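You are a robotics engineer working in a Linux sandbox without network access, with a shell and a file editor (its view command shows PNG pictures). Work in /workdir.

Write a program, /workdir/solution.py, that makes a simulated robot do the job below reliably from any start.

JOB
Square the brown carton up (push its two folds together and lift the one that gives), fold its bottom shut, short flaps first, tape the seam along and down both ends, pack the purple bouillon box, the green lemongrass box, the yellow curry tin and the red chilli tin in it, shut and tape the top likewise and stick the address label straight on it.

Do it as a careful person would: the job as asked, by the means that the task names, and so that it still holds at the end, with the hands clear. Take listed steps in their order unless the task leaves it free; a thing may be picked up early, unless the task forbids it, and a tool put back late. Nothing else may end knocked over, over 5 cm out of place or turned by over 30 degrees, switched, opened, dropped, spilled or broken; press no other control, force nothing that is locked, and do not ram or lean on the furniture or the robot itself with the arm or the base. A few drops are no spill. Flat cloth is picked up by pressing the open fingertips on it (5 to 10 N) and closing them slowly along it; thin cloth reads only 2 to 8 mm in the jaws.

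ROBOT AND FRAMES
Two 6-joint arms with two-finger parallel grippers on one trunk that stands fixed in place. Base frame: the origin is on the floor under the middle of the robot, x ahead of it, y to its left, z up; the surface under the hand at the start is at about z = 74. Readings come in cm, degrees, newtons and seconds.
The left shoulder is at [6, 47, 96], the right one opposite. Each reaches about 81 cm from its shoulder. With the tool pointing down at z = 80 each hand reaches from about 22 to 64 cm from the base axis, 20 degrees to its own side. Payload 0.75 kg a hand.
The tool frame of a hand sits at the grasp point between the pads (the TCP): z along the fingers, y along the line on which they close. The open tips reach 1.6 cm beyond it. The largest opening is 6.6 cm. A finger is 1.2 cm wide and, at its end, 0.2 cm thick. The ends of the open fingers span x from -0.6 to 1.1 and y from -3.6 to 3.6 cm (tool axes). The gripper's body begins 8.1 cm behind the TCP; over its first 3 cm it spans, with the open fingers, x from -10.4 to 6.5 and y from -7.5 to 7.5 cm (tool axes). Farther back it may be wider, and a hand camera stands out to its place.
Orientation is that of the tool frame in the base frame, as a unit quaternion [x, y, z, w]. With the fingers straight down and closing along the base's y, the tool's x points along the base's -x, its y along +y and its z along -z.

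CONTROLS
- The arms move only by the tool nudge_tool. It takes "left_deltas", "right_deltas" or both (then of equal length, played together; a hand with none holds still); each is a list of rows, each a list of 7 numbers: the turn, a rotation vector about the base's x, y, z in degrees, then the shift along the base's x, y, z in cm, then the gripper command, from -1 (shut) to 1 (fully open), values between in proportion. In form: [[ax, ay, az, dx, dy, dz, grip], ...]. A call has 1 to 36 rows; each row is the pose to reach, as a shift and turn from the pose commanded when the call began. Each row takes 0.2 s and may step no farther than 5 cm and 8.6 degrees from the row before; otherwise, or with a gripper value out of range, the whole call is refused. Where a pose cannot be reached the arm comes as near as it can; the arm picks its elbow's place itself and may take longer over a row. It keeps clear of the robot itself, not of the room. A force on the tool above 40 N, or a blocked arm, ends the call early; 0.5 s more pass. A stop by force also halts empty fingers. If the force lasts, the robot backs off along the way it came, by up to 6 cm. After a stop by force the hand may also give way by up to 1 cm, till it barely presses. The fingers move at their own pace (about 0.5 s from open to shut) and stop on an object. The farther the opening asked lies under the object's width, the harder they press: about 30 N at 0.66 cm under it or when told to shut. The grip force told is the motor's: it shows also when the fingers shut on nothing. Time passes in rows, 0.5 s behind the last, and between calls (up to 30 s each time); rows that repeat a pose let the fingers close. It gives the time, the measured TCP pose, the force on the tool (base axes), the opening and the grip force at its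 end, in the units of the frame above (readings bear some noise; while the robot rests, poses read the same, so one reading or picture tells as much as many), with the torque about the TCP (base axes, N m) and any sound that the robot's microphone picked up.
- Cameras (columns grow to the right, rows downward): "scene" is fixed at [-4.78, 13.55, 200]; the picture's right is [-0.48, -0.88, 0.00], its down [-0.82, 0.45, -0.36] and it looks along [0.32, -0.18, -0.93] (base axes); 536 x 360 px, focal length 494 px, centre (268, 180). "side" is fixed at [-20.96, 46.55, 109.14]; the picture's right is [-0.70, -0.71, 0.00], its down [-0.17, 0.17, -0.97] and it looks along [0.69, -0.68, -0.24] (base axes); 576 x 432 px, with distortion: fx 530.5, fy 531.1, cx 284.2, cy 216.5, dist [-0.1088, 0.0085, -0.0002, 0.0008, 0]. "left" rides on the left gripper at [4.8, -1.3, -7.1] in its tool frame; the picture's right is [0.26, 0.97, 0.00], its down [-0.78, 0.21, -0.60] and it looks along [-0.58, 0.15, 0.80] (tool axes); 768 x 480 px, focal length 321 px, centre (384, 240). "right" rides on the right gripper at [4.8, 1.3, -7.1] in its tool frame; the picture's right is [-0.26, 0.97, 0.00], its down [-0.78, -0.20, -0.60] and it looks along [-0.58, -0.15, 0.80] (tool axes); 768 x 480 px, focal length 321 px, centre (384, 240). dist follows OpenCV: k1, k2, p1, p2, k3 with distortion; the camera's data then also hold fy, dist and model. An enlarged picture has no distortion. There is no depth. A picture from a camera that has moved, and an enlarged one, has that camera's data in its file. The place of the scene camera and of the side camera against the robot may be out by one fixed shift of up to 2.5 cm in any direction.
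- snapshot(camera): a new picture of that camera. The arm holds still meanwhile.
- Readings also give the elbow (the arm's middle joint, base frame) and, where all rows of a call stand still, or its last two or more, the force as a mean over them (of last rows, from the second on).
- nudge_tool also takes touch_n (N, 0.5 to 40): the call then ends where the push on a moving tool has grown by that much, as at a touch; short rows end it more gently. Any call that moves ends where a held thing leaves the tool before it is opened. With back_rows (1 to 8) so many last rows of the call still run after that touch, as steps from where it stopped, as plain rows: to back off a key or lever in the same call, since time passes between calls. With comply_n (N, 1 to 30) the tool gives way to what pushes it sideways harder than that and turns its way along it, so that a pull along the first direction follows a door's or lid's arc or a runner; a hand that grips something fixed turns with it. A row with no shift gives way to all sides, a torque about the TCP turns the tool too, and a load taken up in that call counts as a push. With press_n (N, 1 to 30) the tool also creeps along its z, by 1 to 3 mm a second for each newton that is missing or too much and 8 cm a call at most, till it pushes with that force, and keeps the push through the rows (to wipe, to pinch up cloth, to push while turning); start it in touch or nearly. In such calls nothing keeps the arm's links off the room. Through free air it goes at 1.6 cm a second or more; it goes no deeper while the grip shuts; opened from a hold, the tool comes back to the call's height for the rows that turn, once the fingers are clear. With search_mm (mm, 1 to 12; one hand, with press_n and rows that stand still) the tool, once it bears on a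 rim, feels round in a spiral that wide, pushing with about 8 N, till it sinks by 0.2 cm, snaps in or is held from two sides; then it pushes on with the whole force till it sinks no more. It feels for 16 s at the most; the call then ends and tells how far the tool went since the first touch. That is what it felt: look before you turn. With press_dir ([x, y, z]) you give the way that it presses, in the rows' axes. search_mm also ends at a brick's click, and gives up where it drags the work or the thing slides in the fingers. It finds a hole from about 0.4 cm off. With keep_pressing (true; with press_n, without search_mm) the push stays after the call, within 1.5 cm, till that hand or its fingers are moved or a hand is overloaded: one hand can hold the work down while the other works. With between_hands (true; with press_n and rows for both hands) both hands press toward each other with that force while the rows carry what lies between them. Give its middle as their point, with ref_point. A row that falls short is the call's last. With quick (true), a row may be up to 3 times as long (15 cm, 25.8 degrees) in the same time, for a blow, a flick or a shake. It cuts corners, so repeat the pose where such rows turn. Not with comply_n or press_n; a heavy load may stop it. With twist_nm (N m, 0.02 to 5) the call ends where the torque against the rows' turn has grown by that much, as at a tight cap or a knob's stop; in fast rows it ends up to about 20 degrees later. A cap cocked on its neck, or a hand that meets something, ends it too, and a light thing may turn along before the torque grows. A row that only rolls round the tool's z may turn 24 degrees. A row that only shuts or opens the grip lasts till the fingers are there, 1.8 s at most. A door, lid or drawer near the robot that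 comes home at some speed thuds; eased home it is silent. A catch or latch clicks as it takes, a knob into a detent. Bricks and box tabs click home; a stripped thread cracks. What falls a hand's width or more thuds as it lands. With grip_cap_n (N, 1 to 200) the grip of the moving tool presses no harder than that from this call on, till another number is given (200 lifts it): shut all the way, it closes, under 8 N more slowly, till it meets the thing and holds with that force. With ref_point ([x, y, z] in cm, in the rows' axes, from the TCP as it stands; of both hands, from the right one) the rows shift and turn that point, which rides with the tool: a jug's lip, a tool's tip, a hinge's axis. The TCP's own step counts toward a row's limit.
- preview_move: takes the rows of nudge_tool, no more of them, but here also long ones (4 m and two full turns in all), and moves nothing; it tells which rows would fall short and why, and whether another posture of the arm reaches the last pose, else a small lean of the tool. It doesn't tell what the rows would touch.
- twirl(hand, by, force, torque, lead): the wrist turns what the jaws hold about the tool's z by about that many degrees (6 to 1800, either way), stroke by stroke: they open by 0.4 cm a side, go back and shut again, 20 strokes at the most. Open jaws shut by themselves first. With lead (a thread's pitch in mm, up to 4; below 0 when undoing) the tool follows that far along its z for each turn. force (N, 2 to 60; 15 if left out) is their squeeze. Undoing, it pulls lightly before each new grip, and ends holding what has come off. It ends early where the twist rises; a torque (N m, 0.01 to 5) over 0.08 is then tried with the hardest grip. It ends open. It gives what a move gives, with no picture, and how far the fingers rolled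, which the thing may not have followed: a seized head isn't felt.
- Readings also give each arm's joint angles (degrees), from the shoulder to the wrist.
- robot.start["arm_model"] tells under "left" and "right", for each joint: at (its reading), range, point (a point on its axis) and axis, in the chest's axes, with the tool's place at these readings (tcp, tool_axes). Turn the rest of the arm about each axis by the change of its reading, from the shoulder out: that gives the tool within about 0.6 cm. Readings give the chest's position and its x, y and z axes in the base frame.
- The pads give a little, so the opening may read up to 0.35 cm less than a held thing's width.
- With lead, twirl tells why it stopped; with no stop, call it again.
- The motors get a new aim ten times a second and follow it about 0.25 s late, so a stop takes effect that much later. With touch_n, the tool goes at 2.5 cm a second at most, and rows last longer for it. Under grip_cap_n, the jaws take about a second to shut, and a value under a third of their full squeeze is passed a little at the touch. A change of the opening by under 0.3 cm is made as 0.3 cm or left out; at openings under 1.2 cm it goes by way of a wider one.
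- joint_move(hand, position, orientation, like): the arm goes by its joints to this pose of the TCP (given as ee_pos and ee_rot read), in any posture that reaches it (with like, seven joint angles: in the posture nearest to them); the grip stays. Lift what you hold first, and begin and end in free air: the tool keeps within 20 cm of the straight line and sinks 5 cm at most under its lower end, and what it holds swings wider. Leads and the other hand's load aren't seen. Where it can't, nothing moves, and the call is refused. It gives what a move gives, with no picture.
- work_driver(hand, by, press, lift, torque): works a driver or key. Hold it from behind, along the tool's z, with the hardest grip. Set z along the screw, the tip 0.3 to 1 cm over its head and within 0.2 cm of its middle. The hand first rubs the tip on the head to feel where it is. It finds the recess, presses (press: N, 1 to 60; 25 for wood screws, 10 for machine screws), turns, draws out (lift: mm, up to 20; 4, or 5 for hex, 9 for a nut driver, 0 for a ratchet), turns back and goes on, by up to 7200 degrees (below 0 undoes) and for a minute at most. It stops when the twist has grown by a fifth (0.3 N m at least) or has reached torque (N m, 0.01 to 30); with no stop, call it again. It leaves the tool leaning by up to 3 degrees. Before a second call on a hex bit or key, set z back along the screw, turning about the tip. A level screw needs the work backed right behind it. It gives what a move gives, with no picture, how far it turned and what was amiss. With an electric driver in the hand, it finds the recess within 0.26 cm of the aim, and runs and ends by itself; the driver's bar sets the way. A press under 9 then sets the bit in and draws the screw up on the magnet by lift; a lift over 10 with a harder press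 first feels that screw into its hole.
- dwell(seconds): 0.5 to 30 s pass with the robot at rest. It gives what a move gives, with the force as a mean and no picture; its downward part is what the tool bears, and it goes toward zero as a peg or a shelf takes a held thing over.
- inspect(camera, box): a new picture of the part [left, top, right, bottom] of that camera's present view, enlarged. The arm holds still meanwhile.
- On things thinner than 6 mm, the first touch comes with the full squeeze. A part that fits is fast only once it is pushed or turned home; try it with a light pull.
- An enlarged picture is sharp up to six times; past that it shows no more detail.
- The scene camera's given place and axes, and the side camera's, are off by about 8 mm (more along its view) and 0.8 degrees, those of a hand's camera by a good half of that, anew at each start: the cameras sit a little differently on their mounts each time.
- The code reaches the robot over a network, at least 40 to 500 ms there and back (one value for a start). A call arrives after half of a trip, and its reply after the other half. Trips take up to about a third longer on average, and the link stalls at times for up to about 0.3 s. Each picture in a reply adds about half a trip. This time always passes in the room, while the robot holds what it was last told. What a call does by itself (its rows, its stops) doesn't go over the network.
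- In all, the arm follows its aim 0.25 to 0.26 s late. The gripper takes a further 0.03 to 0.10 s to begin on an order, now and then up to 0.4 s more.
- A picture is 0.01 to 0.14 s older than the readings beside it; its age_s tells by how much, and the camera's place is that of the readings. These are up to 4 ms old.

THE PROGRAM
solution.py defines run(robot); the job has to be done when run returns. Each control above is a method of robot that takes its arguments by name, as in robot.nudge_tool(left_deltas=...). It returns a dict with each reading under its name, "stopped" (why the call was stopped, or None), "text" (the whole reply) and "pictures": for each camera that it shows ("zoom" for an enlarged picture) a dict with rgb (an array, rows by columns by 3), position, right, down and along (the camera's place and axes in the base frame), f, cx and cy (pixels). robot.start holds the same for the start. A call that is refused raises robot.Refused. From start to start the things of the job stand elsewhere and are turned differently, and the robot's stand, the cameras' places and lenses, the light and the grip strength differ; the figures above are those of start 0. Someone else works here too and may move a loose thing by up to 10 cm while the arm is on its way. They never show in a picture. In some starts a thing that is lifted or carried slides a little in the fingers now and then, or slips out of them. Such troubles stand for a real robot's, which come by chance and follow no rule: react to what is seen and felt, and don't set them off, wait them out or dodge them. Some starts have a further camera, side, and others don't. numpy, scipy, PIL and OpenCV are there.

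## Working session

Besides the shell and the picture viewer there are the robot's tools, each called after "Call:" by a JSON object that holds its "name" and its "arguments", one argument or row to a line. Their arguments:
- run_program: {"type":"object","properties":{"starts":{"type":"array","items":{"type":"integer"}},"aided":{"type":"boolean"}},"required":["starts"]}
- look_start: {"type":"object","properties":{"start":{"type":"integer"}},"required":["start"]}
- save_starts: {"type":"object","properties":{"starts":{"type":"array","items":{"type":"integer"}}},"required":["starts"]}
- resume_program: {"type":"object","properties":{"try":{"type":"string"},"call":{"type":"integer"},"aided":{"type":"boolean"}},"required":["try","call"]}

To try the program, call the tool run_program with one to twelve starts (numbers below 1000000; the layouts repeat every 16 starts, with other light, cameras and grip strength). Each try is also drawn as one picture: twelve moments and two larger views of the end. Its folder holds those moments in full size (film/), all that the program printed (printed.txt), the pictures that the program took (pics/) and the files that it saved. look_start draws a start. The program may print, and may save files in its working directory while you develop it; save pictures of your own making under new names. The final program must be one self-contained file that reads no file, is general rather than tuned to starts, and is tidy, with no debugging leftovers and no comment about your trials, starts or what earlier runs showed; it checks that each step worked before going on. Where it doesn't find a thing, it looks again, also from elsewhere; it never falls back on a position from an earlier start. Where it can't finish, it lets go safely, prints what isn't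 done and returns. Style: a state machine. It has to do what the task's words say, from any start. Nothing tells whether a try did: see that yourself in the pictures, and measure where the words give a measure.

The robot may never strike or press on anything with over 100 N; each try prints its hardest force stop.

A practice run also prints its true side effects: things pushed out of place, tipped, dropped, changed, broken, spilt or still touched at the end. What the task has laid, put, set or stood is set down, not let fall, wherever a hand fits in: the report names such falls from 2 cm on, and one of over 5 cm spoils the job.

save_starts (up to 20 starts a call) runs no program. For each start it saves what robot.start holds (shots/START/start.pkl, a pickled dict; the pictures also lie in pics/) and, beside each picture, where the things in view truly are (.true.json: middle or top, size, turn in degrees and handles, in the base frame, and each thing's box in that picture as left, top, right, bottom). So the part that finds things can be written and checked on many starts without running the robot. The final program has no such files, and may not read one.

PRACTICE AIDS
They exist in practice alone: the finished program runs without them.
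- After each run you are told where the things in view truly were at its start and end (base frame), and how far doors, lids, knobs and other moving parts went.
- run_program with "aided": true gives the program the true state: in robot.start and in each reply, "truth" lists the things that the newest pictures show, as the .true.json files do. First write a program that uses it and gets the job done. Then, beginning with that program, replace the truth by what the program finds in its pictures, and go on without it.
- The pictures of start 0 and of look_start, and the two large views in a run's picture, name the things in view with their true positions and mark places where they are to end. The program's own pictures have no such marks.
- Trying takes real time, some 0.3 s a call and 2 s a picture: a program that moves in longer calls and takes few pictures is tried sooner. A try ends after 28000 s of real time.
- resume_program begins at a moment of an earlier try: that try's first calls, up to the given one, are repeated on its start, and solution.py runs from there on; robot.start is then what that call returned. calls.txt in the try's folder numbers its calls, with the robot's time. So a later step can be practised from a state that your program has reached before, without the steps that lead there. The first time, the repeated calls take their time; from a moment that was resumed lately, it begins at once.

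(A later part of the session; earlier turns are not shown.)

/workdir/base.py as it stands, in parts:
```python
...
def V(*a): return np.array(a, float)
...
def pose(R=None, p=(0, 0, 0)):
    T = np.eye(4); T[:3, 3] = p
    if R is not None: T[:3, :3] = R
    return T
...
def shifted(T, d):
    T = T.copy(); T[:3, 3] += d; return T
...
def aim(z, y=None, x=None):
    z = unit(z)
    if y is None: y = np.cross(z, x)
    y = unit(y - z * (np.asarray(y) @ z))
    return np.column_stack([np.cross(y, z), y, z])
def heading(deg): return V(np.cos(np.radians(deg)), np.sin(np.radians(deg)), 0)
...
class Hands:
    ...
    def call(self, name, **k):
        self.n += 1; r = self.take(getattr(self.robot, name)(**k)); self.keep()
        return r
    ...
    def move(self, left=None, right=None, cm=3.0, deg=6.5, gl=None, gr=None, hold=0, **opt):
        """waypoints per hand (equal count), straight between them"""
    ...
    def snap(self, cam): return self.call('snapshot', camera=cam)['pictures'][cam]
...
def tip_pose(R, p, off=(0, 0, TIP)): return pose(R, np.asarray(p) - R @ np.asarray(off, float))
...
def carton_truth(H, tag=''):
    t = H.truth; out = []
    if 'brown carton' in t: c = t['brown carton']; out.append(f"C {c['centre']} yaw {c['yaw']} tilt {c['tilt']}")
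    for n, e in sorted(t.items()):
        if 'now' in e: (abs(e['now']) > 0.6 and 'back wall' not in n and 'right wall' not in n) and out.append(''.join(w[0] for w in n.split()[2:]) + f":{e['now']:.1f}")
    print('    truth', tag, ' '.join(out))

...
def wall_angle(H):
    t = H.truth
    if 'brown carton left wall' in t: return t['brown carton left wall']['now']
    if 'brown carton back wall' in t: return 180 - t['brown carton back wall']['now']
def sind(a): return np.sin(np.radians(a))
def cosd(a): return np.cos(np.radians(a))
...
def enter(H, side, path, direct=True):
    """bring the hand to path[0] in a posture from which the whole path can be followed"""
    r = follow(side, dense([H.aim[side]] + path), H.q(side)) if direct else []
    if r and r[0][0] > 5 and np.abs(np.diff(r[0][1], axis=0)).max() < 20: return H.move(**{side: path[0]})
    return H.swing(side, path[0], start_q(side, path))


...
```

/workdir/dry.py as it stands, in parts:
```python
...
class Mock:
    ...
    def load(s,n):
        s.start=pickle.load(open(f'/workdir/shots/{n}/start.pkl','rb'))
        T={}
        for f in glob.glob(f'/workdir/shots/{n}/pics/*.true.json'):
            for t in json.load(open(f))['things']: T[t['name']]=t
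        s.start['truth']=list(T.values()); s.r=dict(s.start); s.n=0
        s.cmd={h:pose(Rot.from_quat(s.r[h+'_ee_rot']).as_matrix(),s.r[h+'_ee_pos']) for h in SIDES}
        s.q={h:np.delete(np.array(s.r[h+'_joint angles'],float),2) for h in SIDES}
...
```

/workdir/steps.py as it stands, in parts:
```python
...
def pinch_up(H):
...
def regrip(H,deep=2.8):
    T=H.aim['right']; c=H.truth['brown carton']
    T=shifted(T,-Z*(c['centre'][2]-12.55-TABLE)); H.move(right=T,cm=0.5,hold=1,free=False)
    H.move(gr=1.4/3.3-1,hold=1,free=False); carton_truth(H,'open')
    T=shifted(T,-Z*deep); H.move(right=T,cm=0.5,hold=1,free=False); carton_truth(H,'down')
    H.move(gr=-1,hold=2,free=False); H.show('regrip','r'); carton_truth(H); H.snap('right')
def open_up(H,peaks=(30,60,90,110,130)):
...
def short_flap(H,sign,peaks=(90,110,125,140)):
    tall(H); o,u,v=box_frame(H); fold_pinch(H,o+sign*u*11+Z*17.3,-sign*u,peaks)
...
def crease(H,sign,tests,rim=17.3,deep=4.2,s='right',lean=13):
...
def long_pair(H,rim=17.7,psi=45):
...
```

```bash
cd /workdir; cat steps.py; cat solution.py; cat dry.py
```

```text
from base import *
def drag(H,o2,yaw2):
    o,u,v=frame(H); u2=heading(yaw2); v2=np.cross(Z,u2); o2=V(*o2,TABLE)
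    def hands(o,u,v,z):
        a,b=o-5*u+Z*(z+1.0),o+18*u+Z*(z+1.2)
        return tip_pose(aim(tilt(u,35),x=-u),a),tip_pose(aim(tilt(-u,15),x=u),b)
    L,R=hands(o,u,v,10); L2,R2=hands(o2,u2,v2,0)
    H.swing('right',R,start_q('right',[R,R2])); H.swing('left',L,start_q('left',[L,L2]))
    H.move(*hands(o,u,v,5)); H.move(*hands(o,u,v,1.3),hold=1)
    a=feel(H,'left',-Z,3); b=feel(H,'right',-Z,3); L,R=hands(o,u,v,0)
    dl,dr=a[2,3]-L[2,3]-0.35,b[2,3]-R[2,3]-0.35
    H.move(shifted(L2,Z*dl),shifted(R2,Z*dr),cm=1,hold=1,free=False)
    H.move(shifted(L2,Z*4),shifted(R2,Z*10)); carton_truth(H,'dragged')
    if H.dry: H.truth['brown carton'].update(centre=[*o2[:2],74.2],yaw=yaw2)
def pinch_up(H):
    o,u,v=frame(H); t0=50
    RR=aim(tilt(v,t0),x=u); s=np.sign(-RR[2,1]); off=(0,3.5*s,TIP)
    Rp=o+13*u-14.3*v
    enter(H,'right',[tip_pose(RR,Rp+Z*12,off),tip_pose(RR,Rp-Z,off),tip_pose(RR,Rp+4*v,off),pose(aim(-Z,x=u),Rp+4*v+Z*26)],direct=False)
    H.move(right=tip_pose(RR,Rp+Z*6,off)); H.move(right=tip_pose(RR,Rp+Z*1.0,off),hold=1)
    TR=feel(H,'right',-Z,3); H.show('touch','r')
    T=shifted(TR,Z*0.35); H.move(right=[shifted(TR,Z*0.9),T],hold=1,free=False); settle(H,right=T)
    T=shifted(T,v*3.2); H.move(right=T,cm=0.5,hold=1,free=False); carton_truth(H,'in'); H.snap('right')
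    tip=at(T,off); far=V(tip[0],tip[1],TABLE)+v*24.7; z0=tip[2]-TABLE-0.35
    def up(phi,more,w=6.6,deep=0):
        d=v*cosd(phi)-Z*sind(phi)
        return tip_pose(aim(tilt(v,min(t0,88-phi)),x=u),far-d*(24.7-deep)+v*more+Z*(z0+0.35),(0,(w/2+0.2)*s,TIP))
    H.move(right=[up(3,0.4),up(10,0.7),up(20,1.0)],cm=0.8,hold=1,free=False); carton_truth(H,'20')
    H.move(right=[up(30,1.3),up(40,1.6),up(50,1.9)],cm=1.0,hold=1,free=False); carton_truth(H,'50'); H.snap('right')
    ws=np.linspace(6.6,0,13)[1:]
    H.play({'right':[up(50,1.9,w,0.5) for w in ws]+[up(50,1.9,0,0.5)]*3},{'right':list(ws/3.3-1)},free=False); H.show('pinch','r'); carton_truth(H); H.snap('right')
    assert H.width('right')>0.05
    H.move(right=[up(60,-3,0),up(75,-8,0),up(88,-14,0)],cm=2,hold=1,free=False); H.show('90','r'); carton_truth(H); H.snap('right'); H.snap('side')
    print(H.truth.get('brown carton'))
def regrip(H,deep=2.8):
    T=H.aim['right']; c=H.truth['brown carton']
    T=shifted(T,-Z*(c['centre'][2]-12.55-TABLE)); H.move(right=T,cm=0.5,hold=1,free=False)
    H.move(gr=1.4/3.3-1,hold=1,free=False); carton_truth(H,'open')
    T=shifted(T,-Z*deep); H.move(right=T,cm=0.5,hold=1,free=False); carton_truth(H,'down')
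    H.move(gr=-1,hold=2,free=False); H.show('regrip','r'); carton_truth(H); H.snap('right')
def open_up(H,peaks=(30,60,90,110,130)):
    T=H.aim['right']; s=np.sign(T[:3,1]@np.cross(Z,T[:3,0]))
    u=heading(-45); v=np.cross(Z,u); P=V(43,-11,103.5)
    R=pose(aim(-Z,x=u),P); D=P-9*u; D[2]=P[2]-6.6
    def left(th,off=0,r=11):
        w=-u*cosd(th)-v*sind(th); n=v*cosd(th)-u*sind(th)
        hd=np.degrees(np.arctan2(-n[1],-n[0])); hd=-60+0.45*(hd+60)
        return tip_pose(aim(heading(hd),x=-Z),D+w*r+n*(0.4+off))
    H.move(right=[shifted(T,Z*6),R],hold=1); carton_truth(H,'carried')
    H.move(gl=-1); enter(H,'left',[shifted(left(0,8),Z*6),left(0,6)]+[left(t) for t in range(0,140,20)],direct=False)
    H.move(left=[left(0,6),left(0,1)],hold=1); H.snap('left'); H.snap('right')
    last=0
    for th in peaks:
        H.move(left=[left(t) for t in np.linspace(last,th,5)[1:]],cm=1.0,hold=1,free=False); H.show(th); carton_truth(H); last=th
    H.snap('right'); H.snap('side')
    H.move(left=[left(t) for t in np.linspace(last,70,6)[1:]]+[left(70,4)],cm=1.0,hold=2,free=False); H.show('rest'); carton_truth(H); H.snap('right')
def square_more(H):
    R=H.aim['right']; u=R[:3,0]; u=heading(-45); v=np.cross(Z,u); P=V(43,-11,103.5); D=P-9*u; D[2]=P[2]-6.6
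    def left(th,off=0,r=11):
        w=-u*cosd(th)-v*sind(th); n=v*cosd(th)-u*sind(th)
        hd=np.degrees(np.arctan2(-n[1],-n[0])); hd=-60+0.45*(hd+60)
        return tip_pose(aim(heading(hd),x=-Z),D+w*r+n*(0.4+off))
    th=148
    for k in range(3):
        H.move(left=[left(t) for t in np.linspace(75,th,9)],cm=1.5,hold=1,free=False); carton_truth(H,th)
        H.move(left=[left(t) for t in np.linspace(th,85,6)[1:]]+[left(80,3)],cm=2,hold=2,free=False); carton_truth(H,'rest')
        e=90-wall_angle(H)
        if e<2: break
        th+=e*1.3
    H.snap('right')
    H.move(left=left(80,8)); T=pose(aim(-Z,x=u),(41.5,-8,96.8))
    H.move(right=[shifted(T,Z*5),T],cm=1.5,hold=1,free=False); carton_truth(H,'down')
    H.move(gr=0.2,hold=1,free=False); H.move(right=shifted(T,Z*7)); carton_truth(H,'free'); print(H.truth['brown carton'])
def tall(H,h=25.5,grow=0):
    o,u,v=box_frame(H); H.things['box']=[block(np.column_stack([u,v,Z]),o+Z*h/2,(23+grow,16+grow,h))]
def box_frame(H):
    """centre of the tube on the table, u along the long walls (left to right wall), v front to back"""
    c=H.seen['brown carton']; u=heading(c['yaw']); v=np.cross(Z,u); th=wall_angle(H) or 90
    return V(*c['centre'][:2],TABLE)+7.5*(u*cosd(th)*-1*-1+v*sind(th))*1.0,u,v
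def fold_short(H,s,rim=17.3,peaks=(45,90,115,135,150)):
    o,u,v=box_frame(H); b='left' if s=='right' else 'right'; d=u*sgn(s)
    def tip(a,r=5.8,off=0.0):
        n=Z*sind(a)-d*cosd(a)
        return o-d*11+Z*rim+r*(Z*cosd(a)+d*sind(a))+n*(0.35+off)
    def hand(a,off=0.0):
        t=np.interp(a,(0,60,90,135,150),(55,45,32,15,5))
        z=unit(tilt(d,t)+v*0.2*(s=='right'))
        return tip_pose(aim(z,x=-v),tip(a,off=off))
    def stop(off): return tip_pose(aim(tilt(-d,50),x=-Z),o+d*(11.3+off)+Z*(rim-1.8))
    tall(H); goto(H,s,[hand(0,5)]+[hand(a) for a in range(0,peaks[-1],15)]); carton_truth(H)
    goto(H,b,[stop(5),stop(0)]); carton_truth(H)
    g=lambda a,c: dict(gl=a,gr=c) if s=='left' else dict(gl=c,gr=a)
    H.move(**{s:hand(0,2.5),b:stop(3)},**g(-1,1),hold=2); H.move(**{b:stop(0.2)},cm=1,hold=1); H.show('ready'); carton_truth(H)
    last=0
    for a in peaks:
        w=np.linspace(last,a,4); last=a
        H.move(**{s:[hand(c) for c in w]},cm=0.8,hold=1,free=False); H.show(a); carton_truth(H)
    H.snap('side'); H.call('dwell',seconds=2)
    H.move(**{s:[hand(c) for c in (135,120,100,80)]+[shifted(hand(50),Z*5),shifted(hand(0,3),Z*6)],b:stop(5)},cm=2,hold=2,free=False); H.show('rest'); carton_truth(H)
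def flap_path(h,d,e,r=5.5,top=48,lean=13):
    """pose of the hand whose outer fingertip rides on the flap at angle a"""
    def hand(a,t,w,off=0.0,r=r):
        out=Z*sind(a)-d*cosd(a); z=-(Z*cosd(t)+d*sind(t)); k=lean*np.clip((a-70)/40,0,1)
        R=aim(z,x=e); R=turn(R[:,1],0)@aim(z*cosd(k)-e*sind(k),x=e); s=np.sign(R[:,1]@-d)
        return tip_pose(R,h+r*(Z*cosd(a)+d*sind(a))+out*(0.17+off),(0,s*w/2,TIP))
    return hand
def fold_pinch(H,h,d,peaks,top=48,s='right',lean=13):
    best=None
    for e in (np.cross(Z,d),-np.cross(Z,d)):
        hand=flap_path(h-e*1.5*(lean>0),d,e,lean=lean)
        path=[hand(0,14*(d@radial(s,h)<-0.5),6.6,3.1,10.3),hand(0,0,6.6,3.1),hand(top/2,top/2,0.3),hand(top,top,0.3),hand(top,top,6.6),hand(top+8,0,6.6),hand(peaks[-1],0,6.6)]
        w=follow(s,dense(path))
        if w and (best is None or min(w[0][0],12)-np.abs(w[0][1][0]-H.q(s)).sum()/100>best[0]): best=(min(w[0][0],12)-np.abs(w[0][1][0]-H.q(s)).sum()/100,hand,path)
    _,hand,path=best; G=lambda g:{'g'+s[0]:g}
    H.move(**G(1),hold=1); goto(H,s,path)
    H.move(**{s:[shifted(path[0],-Z*1.5),path[1]]},cm=1.5,hold=1); settle(H,**{s:path[1]}); H.move(**G(-1),hold=3,free=False); H.show('pinch',s[0]); carton_truth(H)
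    H.move(**{s:[hand(a,a,0.3) for a in np.linspace(0,top,5)]},deg=4,hold=1,free=False); H.show(top,s[0]); carton_truth(H)
    ws=np.linspace(0.3,6.6,7)[1:]
    H.play({s:[hand(top,top,w) for w in ws]+[hand(top,top,6.6)]},{s:list(ws/3.3-1)},free=False); carton_truth(H,'opened')
    H.move(**{s:[hand(top+6,top/2,6.6),hand(top+14,0,6.6)]},deg=5,hold=1,free=False); H.show('upright',s[0]); carton_truth(H); last=top+14
    for a in peaks:
        H.move(**{s:[hand(b,0,6.6) for b in np.linspace(last,a,4)[1:]]},cm=0.6,hold=1,free=False); H.show(a,s[0]); carton_truth(H); last=a
    H.snap(s); H.call('dwell',seconds=2)
    H.move(**{s:[hand(b,0,6.6) for b in np.linspace(last,60,4)[1:]]+[shifted(hand(60,0,6.6),Z*7)]},cm=1.5,hold=2,free=False); H.show('rest',s[0]); carton_truth(H)
def short_flap(H,sign,peaks=(90,110,125,140)):
    tall(H); o,u,v=box_frame(H); fold_pinch(H,o+sign*u*11+Z*17.3,-sign*u,peaks)
def long_flap(H,sign,peaks=(70,82,92),along=0):
    tall(H); o,u,v=box_frame(H); fold_pinch(H,o+sign*v*7.5+u*along+Z*17.7,-sign*v,peaks,top=38 if sign>0 else 30,lean=0)
def crease(H,sign,tests,rim=17.3,deep=4.2,s='right',lean=13):
    tall(H); o,u,v=box_frame(H); h=o+sign*u*11+Z*rim; d=-sign*u; best=None
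    for e in (np.cross(Z,d),-np.cross(Z,d)):
        R=aim(-Z*cosd(lean)-e*sind(lean),x=e)
        hand=lambda z,w,R=R,e=e: tip_pose(R,h-e*1.5+d*(w/2-0.35-0.1*w)+Z*z)
        path=[hand(11,6.6),hand(-deep,6.6)]; w=follow(s,dense(path))
        if w and (best is None or min(w[0][0],12)-np.abs(w[0][1][0]-H.q(s)).sum()/100>best[0]): best=(min(w[0][0],12)-np.abs(w[0][1][0]-H.q(s)).sum()/100,hand,path)
    _,hand,path=best; goto(H,s,path)
    for gap_,t in tests:
        H.move(right=hand(2.5,6.6),gr=1,hold=1); H.move(right=hand(-deep,6.6),cm=1,hold=1,free=False); H.show('down','r'); carton_truth(H)
        ws=np.linspace(6.6,gap_,6)[1:]
        H.play({s:[hand(-deep,w) for w in ws]+[hand(-deep,gap_)]*2},{s:list(ws/3.3-1)},free=False); H.show(gap_,'r'); carton_truth(H)
        if t: H.call('dwell',seconds=t)
        H.move(right=hand(-deep,6.6),gr=1,hold=2,free=False); H.move(right=hand(3,6.6),cm=1.5,hold=3,free=False); carton_truth(H,'rest')
    H.move(right=path[0])
def long_pair(H,rim=17.7,psi=45):
    tall(H); o,u,v=box_frame(H); hb=o+v*7.4-u*6.5+Z*rim; ha=o-v*7.4+u*2+Z*rim
    def tip(h,d,a,r,off): return h+r*(Z*cosd(a)+d*sind(a))+(Z*sind(a)-d*cosd(a))*(0.17+off)
    RL=aim(tilt(u,psi),x=-u); sl=np.sign(RL[:,1]@v)
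    L=lambda a,w,r=5.3,off=0: tip_pose(RL,tip(hb,-v,a,r,off),(0,sl*w/2,TIP))
    RR=aim(-Z,x=-u); sr=np.sign(RR[:,1]@-v)
    R=lambda a,w,r=5.0,off=0: tip_pose(RR,tip(ha,v,a,r,off),(0,sr*w/2,TIP))
    H.move(gl=1,gr=1,hold=1)
    goto(H,'right',[R(0,6.6,10.5,3.1),R(0,6.6,5,3),R(90,6.6)])
    l0=L(0,6.6,off=3.1); goto(H,'left',[shifted(l0,-RL[:,2]*8),l0,L(90,6.6,4.2)])
    H.move(left=l0,right=R(0,6.6,5,2),cm=1.5,hold=1); settle(H,left=l0); H.move(gl=-1,hold=3,free=False); H.show('pinch'); carton_truth(H)
    for w in ((0,15,30,45),(60,75,90,96)):
        H.move(right=[R(a,6.6) for a in w],cm=0.8,hold=1,free=False); H.show(w[-1]); carton_truth(H)
    ws=np.linspace(6.6,1.4,6)[1:]; H.play({'right':[R(96,w) for w in ws]},{'right':list(ws/3.3-1)},free=False)
    ws=np.linspace(0.3,6.6,7)[1:]; H.play({'left':[L(0,w) for w in ws]},{'left':list(ws/3.3-1)},free=False); carton_truth(H,'opened')
    for w in ((15,30,45),(60,75,90,98)):
        H.move(left=[L(a,6.6,np.interp(a,(0,50,90),(5.3,5.0,4.2))) for a in w],cm=0.8,hold=1,free=False); H.show(w[-1]); carton_truth(H)
    H.move(right=shifted(H.aim['right'],Z*10),hold=1); H.show('held'); carton_truth(H); H.snap('side'); H.snap('right'); H.snap('left')
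import sys; sys.path.insert(0,'/workdir')
from steps import *
def run(robot):
    H=Hands(robot)
    long_pair(H)
"""kinematic dry run: python3 dry.py START[@time] [file]"""
import os, sys, pickle, json, glob, runpy, numpy as np
sys.path.insert(0,'/workdir')
from base import *
class Refused(Exception): pass
class Mock:
    Refused=Refused
    def __init__(s,n,t=None):
        s.load(n)
        if t:
            st=saved_state(float(t)); s.r=dict(st['last'],pictures=s.start['pictures'])
            s.r['truth']=list(st['seen'].values()); s.state=st; s.cmd=dict(st['cmd']); s.start=dict(s.r)
            s.q={h:np.delete(np.array(s.r[h+'_joint angles'],float),2) for h in SIDES}
    def load(s,n):
        s.start=pickle.load(open(f'/workdir/shots/{n}/start.pkl','rb'))
        T={}
        for f in glob.glob(f'/workdir/shots/{n}/pics/*.true.json'):
            for t in json.load(open(f))['things']: T[t['name']]=t
        s.start['truth']=list(T.values()); s.r=dict(s.start); s.n=0
        s.cmd={h:pose(Rot.from_quat(s.r[h+'_ee_rot']).as_matrix(),s.r[h+'_ee_pos']) for h in SIDES}
        s.q={h:np.delete(np.array(s.r[h+'_joint angles'],float),2) for h in SIDES}
    def put(s,h,T,g=None):
        s.cmd[h]=T; low=at(T,hand_points(h,s.r[h+'_grip_width']))[:,2].min(); T=shifted(T,Z*max(0,74-low))
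        s.r[h+'_ee_pos']=T[:3,3].tolist(); s.r[h+'_ee_rot']=Rot.from_matrix(T[:3,:3]).as_quat().tolist(); s.r[h+'_joint angles']=np.insert(s.q[h],2,0).tolist()
        if g is not None: s.r[h+'_grip_width']=3.3*(g+1)
    def reply(s): s.n+=1; return dict(s.r,stopped=None,text='')
    def nudge_tool(s,**k):
        for h in SIDES:
            rows=k.get(h+'_deltas')
            if not rows: continue
            C=s.cmd[h]; worst=99
            for r in rows:
                T=pose(from_rotvec(r[:3])@C[:3,:3],C[:3,3]+r[3:6]); f=follow(h,[T],s.q[h])
                if not f: worst=-999
                else: worst=min(worst,f[0][0]); s.q[h]=f[0][1][0]
                P=at(T,hand_points(h,6.6))
                if ((P[:,0]<19.5)&(P[:,2]<85.5)).any(): worst=min(worst,-555)
            if worst<2: print('  DRY call',s.n+1,h,'margin',round(worst),s.q[h].round(0),T[:3,3])
            s.put(h,T,rows[-1][6])
        return s.reply()
    def joint_move(s,hand,position,orientation,like=None):
        T=pose(Rot.from_quat(orientation).as_matrix(),position); c=[q for q in ik(hand,T) if margin(q)>0]
        if not c: print('  DRY call',s.n+1,hand,'swing impossible',position)
        else: s.q[hand]=min(c,key=lambda q:np.abs(q-(np.delete(like,2) if like else s.q[hand])).sum())
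        s.put(hand,T); return s.reply()
    def snapshot(s,camera): return dict(s.reply(),pictures={camera:s.start['pictures'].get(camera)})
    def inspect(s,camera,box): return dict(s.reply(),pictures={'zoom':s.start['pictures'].get(camera)})
    def dwell(s,**k): return s.reply()
if __name__=="__main__":
    import base
    import builtins; p=print
    builtins.print=lambda *a,**k: p(*a,**k) if 'file' in k or a and ('DRY' in str(a[0]) or 'check' in str(a[0])) else None
    a=sys.argv[1].split('@'); runpy.run_path(sys.argv[2] if len(sys.argv)>2 else 'solution.py')['run'](Mock(int(a[0]),*a[1:])); p('dry ok')
```

```bash
cd /workdir; ls runs | tail -5; tail -5 runs/053_start8/calls.txt; python3 - <<'E'
import pickle
f=open('runs/053_start8/states.pkl','rb'); ts=[]
try:
    while True:
        st=pickle.load(f); ts.append((st['n'],st['last']['time_s']))
except EOFError: pass
print(ts[-12:]); print(len(ts))
E
nproc; free -g | head -2
```

```text
049_start8
050_start8
051_start8
052_start8
053_start8
128 249.0 s nudge_tool
129 249.1 s snapshot
130 251.8 s dwell
131 254.5 s nudge_tool
132 254.7 s snapshot
[(22, 242.1), (23, 244.2), (23, 244.2), (24, 246.3), (24, 246.3), (25, 249.0), (25, 249.0), (26, 249.0), (27, 251.8), (28, 254.5), (28, 254.5), (29, 254.5)]
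53
2
               total        used        free      shared  buff/cache   available
Mem:               3           0           3           0           0           3
```

```bash
cd /workdir; python3 dry.py 8@254.5 2>&1 | tail -20
```

```text
dry ok
```

Call:
{"name": "resume_program", "arguments": {
  "try": "053_start8",
  "call": 131,
  "aided": true
}}

```text
start 8: the program ran to its end; ended at 284 s after 19 calls; force stops 0; side effects: kit carton front bottom is still touched; picture: runs/054_start8/film.png
truly, at the start (base frame, cm): brown carton middle [43.1, -2.4, 74.2], turned -76.0 degrees; purple bouillon box middle [36.5, 14.4, 75.6], turned 177.0 degrees; brown carton inside top [38.8, -3.4, 81.8], turned -76.0 degrees; green lemongrass box middle [39.8, 23.9, 75.7], turned 159.0 degrees; yellow curry tin middle [52.4, 16.5, 75.9], turned -108.0 degrees; red chilli tin middle [52.5, 27.1, 75.8], turned 156.0 degrees; address label middle [62.8, 21.5, 81.5], turned -105.0 degrees; brown carton left bottom flap middle [34.1, -1.0, 74.8], turned to 0.0 degrees (shut 90.0, open 0.0); brown carton front bottom flap middle [34.5, -4.5, 74.2], turned to 0.0 degrees (shut 90.0, open 0.0); brown carton left wall middle [42.3, 1.0, 74.8], turned to 2.0 degrees (shut 90.0, open 0.0); brown carton back bottom flap middle [38.0, -19.0, 75.1], turned to 0.0 degrees (shut 90.0, open 0.0); brown carton back wall middle [46.6, -17.0, 75.1], turned to 178.0 degrees (shut 90.0, open 0.0); brown carton right bottom flap middle [39.2, -22.4, 74.4], turned to -0.0 degrees (shut 90.0, open 0.0); brown carton left top flap middle [50.6, 3.0, 74.8], turned to 0.0 degrees (shut 90.0, open 0.0); brown carton front top flap middle [51.8, -0.3, 74.2],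 turned to 0.0 degrees (shut 90.0, open 0.0); brown carton right wall middle [47.5, -20.4, 74.4], turned to 2.0 degrees (shut 90.0, open 0.0)
truly, at the end (base frame, cm): brown carton middle [42.3, -20.5, 98.0], turned -8.0 degrees; purple bouillon box middle [36.5, 14.4, 75.6], turned 177.0 degrees; brown carton inside top [43.8, -11.9, 96.1], turned -8.0 degrees; green lemongrass box middle [39.8, 23.9, 75.7], turned 159.0 degrees; yellow curry tin middle [52.4, 16.5, 75.9], turned -108.0 degrees; red chilli tin middle [52.5, 27.1, 75.8], turned 156.0 degrees; address label middle [62.8, 21.5, 81.5], turned -105.0 degrees; brown carton front bottom flap middle [41.7, -16.8, 105.5], turned to -41.3 degrees (shut 90.0, open 0.0); brown carton left wall middle [34.1, -13.7, 91.5], turned to 80.3 degrees (shut 90.0, open 0.0); brown carton left bottom flap middle [35.1, -8.3, 97.8], turned to 18.1 degrees (shut 90.0, open 0.0); brown carton left top flap middle [34.2, -19.5, 85.3], turned to 1.1 degrees (shut 90.0, open 0.0); brown carton back wall middle [47.8, -10.0, 88.2], turned to 99.7 degrees (shut 90.0, open 0.0); brown carton back bottom flap middle [47.7, -3.7, 94.5], turned to -4.0 degrees (shut 90.0, open 0.0); brown carton front top flap middle [42.4, -26.5, 91.5], turned to 1.4 degrees (shut 90.0, open 0.0); brown carton right bottom flap middle [53.9, -10.9, 99.8], turned to 35.2 degrees (shut 90.0, open 0.0); brown carton back top flap middle [47.9, -16.0, 81.7], turned to -0.6 degrees (shut 90.0, open 0.0)
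truly, parts that move: brown carton left bottom flap turns from 90 (shut) to 0 (open) degrees: 0 at the start, 0 to 40.7 on the way, 18.1 at the end; brown carton front bottom flap turns from 90 (shut) to 0 (open) degrees: 0 at the start, -41.3 to 2.6 on the way, -41.3 at the end; brown carton left wall turns from 90 (shut) to 0 (open) degrees: 2 at the start, 2 to 135 on the way, 80.3 at the end; brown carton back bottom flap turns from 90 (shut) to 0 (open) degrees: 0 at the start, -11.1 to 2.6 on the way, -4 at the end; brown carton back wall turns from 90 (shut) to 0 (open) degrees: 178 at the start, 45 to 178 on the way, 99.7 at the end; brown carton right bottom flap turns from 90 (shut) to 0 (open) degrees: -0 at the start, -2.3 to 73.5 on the way, 35.2 at the end; brown carton left top flap turns from 90 (shut) to 0 (open) degrees: 0 at the start, 0 to 1.8 on the way, 1.1 at the end; brown carton front top flap turns from 90 (shut) to 0 (open) degrees: 0 at the start, -7.7 to 8.4 on the way, 1.4 at the end
no saved state
[9] pinch L p(35.9,-2.9,98.1) e(0.1,0.1,-0.4) F(3,-5,0) w0.2 R p(36.4,-19.8,97.6) e(-0.1,-0.1,-0.7) F(1,1,2) w6.6
    truth  C [36.4, -21.3, 86.7] yaw -32.0 tilt 90 bbf:-1.3 lbf:18.2 ltf:1.1 lw:86.0 rbf:36.7
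[10] 45 L p(38.2,-1.3,98.1) e(2.5,1.7,-0.4) F(5,0,-1) w0.2 R p(40.0,-16.3,97.2) e(0.6,-1.3,0.2) F(-7,-12,4) w6.6
    truth  C [39.4, -19.3, 86.6] yaw -28.0 tilt 90 bbf:-1.6 fbf:0.7 ftf:-3.3 lbf:18.2 ltf:1.1 lw:83.7 rbf:36.7
[11] 96 L p(39.2,-0.6,98.1) e(3.4,2.5,-0.4) F(7,3,1) w0.2 R p(41.0,-15.4,93.1) e(0.7,-1.7,0.2) F(-3,-10,11) w6.6
    truth  C [40.9, -18.5, 86.6] yaw -26.0 tilt 90 bbf:-1.5 ftf:-7.7 lbf:18.0 ltf:1.1 lw:83.8 rbf:36.5
    truth opened C [41.1, -18.1, 86.6] yaw -20.0 tilt 90 bbf:-5.1 fbf:-1.1 ftf:1.4 lbf:18.8 ltf:1.1 lw:79.2 rbf:36.5
[14] 45 L p(37.6,-5.3,97.3) e(5.6,3.5,0.8) F(-4,31,12) w6.6 R p(40.7,-19.1,92.8) e(1.8,-3.3,-0.1) F(5,-13,2) w1.6
    truth  C [42.3, -19.8, 86.6] yaw -18.0 tilt 90 bbf:-4.6 fbf:-1.0 ftf:2.7 lbf:19.6 ltf:1.1 lw:79.8 rbf:36.2
[15] 98 L p(35.9,-6.8,92.5) e(4.2,2.6,0.1) F(1,14,12) w6.6 R p(41.1,-19.5,93.2) e(2.2,-3.6,0.2) F(3,-15,3) w1.5
    truth  C [43.4, -19.2, 87.1] yaw -7.0 tilt 92 bbf:-11.1 fbf:-4.1 ftf:1.5 lbf:19.7 ltf:1.1 lw:71.5 rbf:36.6
[16] held L p(33.8,-7.8,91.4) e(2.2,1.6,-1.0) F(2,4,2) w6.6 R p(39.5,-17.1,102.5) e(0.6,-1.2,-0.5) F(0,-3,-3) w1.5
    truth  C [42.4, -20.5, 98.0] yaw -8.0 tilt 132 bbf:-4.1 fbf:-41.3 ftf:1.4 lbf:18.2 ltf:1.1 lw:80.2 rbf:35.2
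```

```bash
cd /workdir; diff <(head -131 runs/053_start8/calls.txt) <(head -131 runs/054_start8/calls.txt) | head -30; ls runs/054_start8 runs/054_start8/pics | head -40; head -5 runs/053_start8/calls.txt
```

```text
45,131c45,131
< 45 88.2 s nudge_tool
< 46 89.4 s nudge_tool
< 47 91.0 s nudge_tool
< 48 92.2 s nudge_tool
< 49 93.8 s joint_move
< 50 94.8 s joint_move
< 51 96.5 s nudge_tool
< 52 97.5 s nudge_tool
< 53 98.6 s nudge_tool
< 54 100.4 s nudge_tool
< 55 103.9 s nudge_tool
< 56 105.9 s nudge_tool
< 57 108.8 s nudge_tool
< 58 110.8 s nudge_tool
< 59 112.9 s nudge_tool
< 60 114.3 s nudge_tool
< 61 115.8 s nudge_tool
< 62 115.9 s snapshot
< 63 118.7 s dwell
< 64 122.0 s nudge_tool
< 65 123.0 s nudge_tool
< 66 124.2 s joint_move
< 67 125.3 s joint_move
< 68 127.0 s nudge_tool
< 69 128.0 s nudge_tool
< 70 129.1 s nudge_tool
< 71 131.1 s nudge_tool
< 72 134.6 s nudge_tool
< 73 136.6 s nudge_tool
runs/054_start8:
calls.txt
film
film.png
pics
printed.txt
solution.py
states.pkl

runs/054_start8/pics:
180_side.json
180_side.png
181_right.json
181_right.png
182_left.json
182_left.png
1 2.5 s joint_move
2 3.6 s nudge_tool
3 4.8 s nudge_tool
4 5.9 s nudge_tool
5 6.9 s nudge_tool
```

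View /workdir/runs/054_start8/film.png

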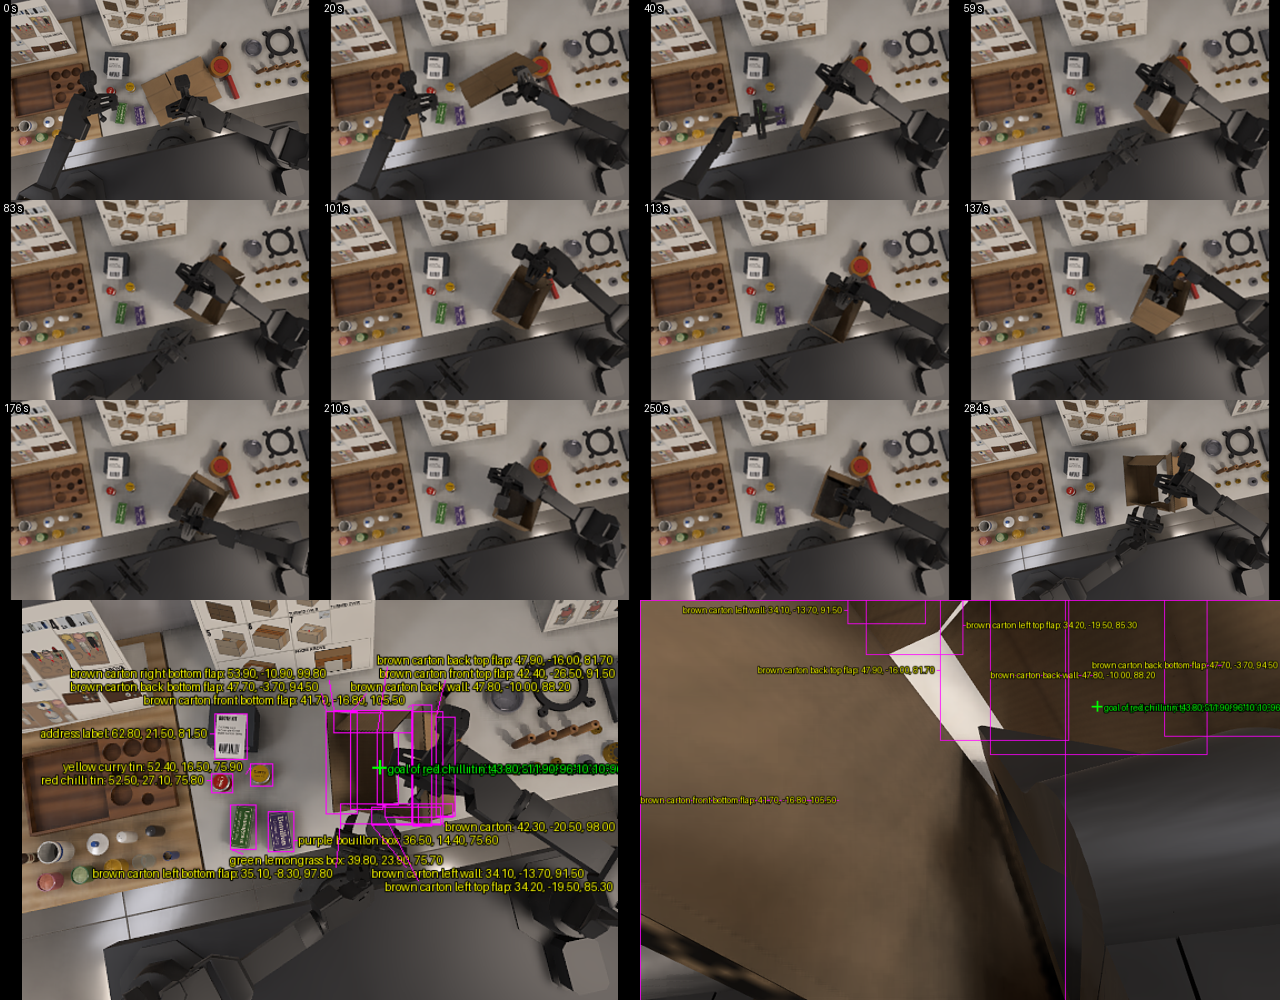

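```bash
cd /workdir; paste <(sed -n 38,52p runs/053_start8/calls.txt) <(sed -n 38,52p runs/054_start8/calls.txt) <(sed -n 38,52p runs/044_start8/calls.txt); for r in 042 043 044 048 050 053; do echo == $r; cat runs/${r}_start8/solution.py | tail -n +3 | head -12; done; ls -la --time-style=full-iso runs/054_start8 runs/053_start8 | head -30
```

```text
38 71.6 s nudge_tool	38 71.6 s nudge_tool	38 71.6 s nudge_tool
39 75.0 s nudge_tool	39 75.0 s nudge_tool	39 75.0 s nudge_tool
40 79.5 s nudge_tool	40 79.5 s nudge_tool	40 79.5 s nudge_tool
41 83.0 s nudge_tool	41 83.0 s nudge_tool	41 83.0 s nudge_tool
42 83.1 s snapshot	42 83.1 s snapshot	42 83.1 s snapshot
43 84.2 s nudge_tool	43 84.2 s nudge_tool	43 84.2 s nudge_tool
44 86.5 s nudge_tool	44 86.5 s nudge_tool	44 86.5 s nudge_tool
45 88.2 s nudge_tool	45 88.6 s nudge_tool	45 88.2 s nudge_tool
46 89.4 s nudge_tool	46 89.8 s nudge_tool	46 89.4 s nudge_tool
47 91.0 s nudge_tool	47 91.5 s nudge_tool	47 91.3 s joint_move
48 92.2 s nudge_tool	48 92.5 s nudge_tool	48 94.1 s joint_move
49 93.8 s joint_move	49 94.1 s joint_move	49 95.6 s nudge_tool
50 94.8 s joint_move	50 95.2 s joint_move	50 95.7 s snapshot
51 96.5 s nudge_tool	51 96.8 s nudge_tool	51 98.8 s nudge_tool
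52 97.5 s nudge_tool	52 97.9 s nudge_tool	52 101.0 s nudge_tool
== 042
def run(robot):
    H=Hands(robot)
    pinch_up(H)
== 043
def run(robot):
    H=Hands(robot)
    regrip(H); open_up(H)
== 044
def run(robot):
    H=Hands(robot)
    square_more(H); fold_short(H)
== 048
def run(robot):
    H=Hands(robot)
    H.move(left=shifted(H.aim['left'],V(-3,14,4)))
    short_flap(H,1); short_flap(H,-1)
== 050
def run(robot):
    H=Hands(robot)
    crease(H,-1,[(3.8,15),(2.6,0)]); crease(H,1,[(2.0,0)])
== 053
def run(robot):
    H=Hands(robot)
    long_flap(H,1,peaks=(92,),along=3); long_flap(H,-1,peaks=(92,)); H.snap('side')
runs/053_start8:
total 1532
drwxr-xr-x  4 agent agent    4096 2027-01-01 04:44:21.285394343 +0000 .
drwxr-xr-x 55 agent agent    4096 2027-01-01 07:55:19.909877648 +0000 ..
-rw-r--r--  1 agent agent    2815 1970-01-01 00:00:00.000000000 +0000 calls.txt
drwxr-xr-x  2 agent agent    4096 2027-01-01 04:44:21.273394342 +0000 film
-rw-r--r--  1 agent agent 1197927 1970-01-01 00:00:00.000000000 +0000 film.png
drwxr-xr-x  2 agent agent    4096 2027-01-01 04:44:12.148784424 +0000 pics
-rw-r--r--  1 agent agent    1842 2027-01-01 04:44:11.499747510 +0000 printed.txt
-rw-r--r--  1 agent agent     181 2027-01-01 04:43:21.590566502 +0000 solution.py
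-rw-r--r--  1 agent agent  338753 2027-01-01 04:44:12.161393958 +0000 states.pkl

runs/054_start8:
total 1684
drwxr-xr-x  4 agent agent    4096 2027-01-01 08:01:14.689892612 +0000 .
drwxr-xr-x 55 agent agent    4096 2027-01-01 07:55:19.909877648 +0000 ..
-rw-r--r--  1 agent agent    3225 1970-01-01 00:00:00.000000000 +0000 calls.txt
drwxr-xr-x  2 agent agent    4096 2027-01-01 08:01:14.677892612 +0000 film
-rw-r--r--  1 agent agent 1479018 1970-01-01 00:00:00.000000000 +0000 film.png
drwxr-xr-x  2 agent agent    4096 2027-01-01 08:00:48.578058182 +0000 pics
-rw-r--r--  1 agent agent    1455 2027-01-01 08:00:45.622489448 +0000 printed.txt
-rw-r--r--  1 agent agent     114 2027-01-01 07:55:19.919695297 +0000 solution.py
-rw-r--r--  1 agent agent  210446 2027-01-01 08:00:48.593891512 +0000 states.pkl
```

```bash
cd /workdir
python3 - <<'E'
import re
s=open('steps.py').read()
s=s.replace("; H.snap('right')","").replace("; H.snap('side')","").replace("; H.snap('left')","").replace("    H.snap('right')\n","").replace("    H.snap(s); H.call('dwell',seconds=2)\n","")
a=s.index('def open_up'); b=s.index('def tall')
s=s[:a]+'''def open_up(H):
    T=H.aim['right']; u=heading(-45); v=np.cross(Z,u); P=V(43,-11,103.5)
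    R=pose(aim(-Z,x=u),P); D=P-9*u; D[2]=P[2]-6.6
    def left(th,off=0,r=11):
        w=-u*cosd(th)-v*sind(th); n=v*cosd(th)-u*sind(th)
        hd=np.degrees(np.arctan2(-n[1],-n[0])); hd=-60+0.45*(hd+60)
        return tip_pose(aim(heading(hd),x=-Z),D+w*r+n*(0.4+off))
    H.move(right=[shifted(T,Z*6),R],gl=-1,hold=1); carton_truth(H,'carried')
    enter(H,'left',[shifted(left(0,8),Z*6),left(0,6)]+[left(t) for t in range(0,140,20)],direct=False)
    H.move(left=[left(0,6),left(0,1)],hold=1)
    th=152; a=0
    for k in range(3):
        H.move(left=[left(t) for t in np.linspace(a,th,12)],cm=2,hold=4,free=False); carton_truth(H,th)
        H.move(left=[left(t) for t in np.linspace(th,85,6)[1:]]+[left(80,3)],cm=3,hold=2,free=False); carton_truth(H,'rest')
        e=90-wall_angle(H); a=80
        if e<3.5: break
    H.move(left=left(80,8)); T=pose(aim(-Z,x=u),(43.5,-8,96.8))
    H.move(left=shifted(H.aim['left'],V(-3,14,4)),right=[shifted(T,Z*5),T],cm=1.5,hold=1,free=False); carton_truth(H,'down')
    H.move(gr=0.2,hold=1,free=False); H.move(right=shifted(T,Z*7)); carton_truth(H,'free')
'''+s[b:]
a=s.index('def fold_short'); b=s.index('def flap_path'); s=s[:a]+s[b:]
s=s.replace("peaks=(90,110,125,140)","peaks=(125,)").replace("for b in np.linspace(last,a,4)[1:]]},cm=0.6","for b in np.linspace(last,a,7)[1:]]},cm=1.0")
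open('steps.py','w').write(s)
E
cat > solution.py <<'E'
import sys; sys.path.insert(0,'/workdir')
from steps import *
def run(robot):
    H=Hands(robot)
    pinch_up(H); regrip(H); open_up(H)
    for s in (1,-1): short_flap(H,s); crease(H,s,[(2.0,0)])
    long_pair(H); H.snap('side')
E
grep -n "snap" steps.py; python3 -c "import steps"
```

```text
(no output)
```

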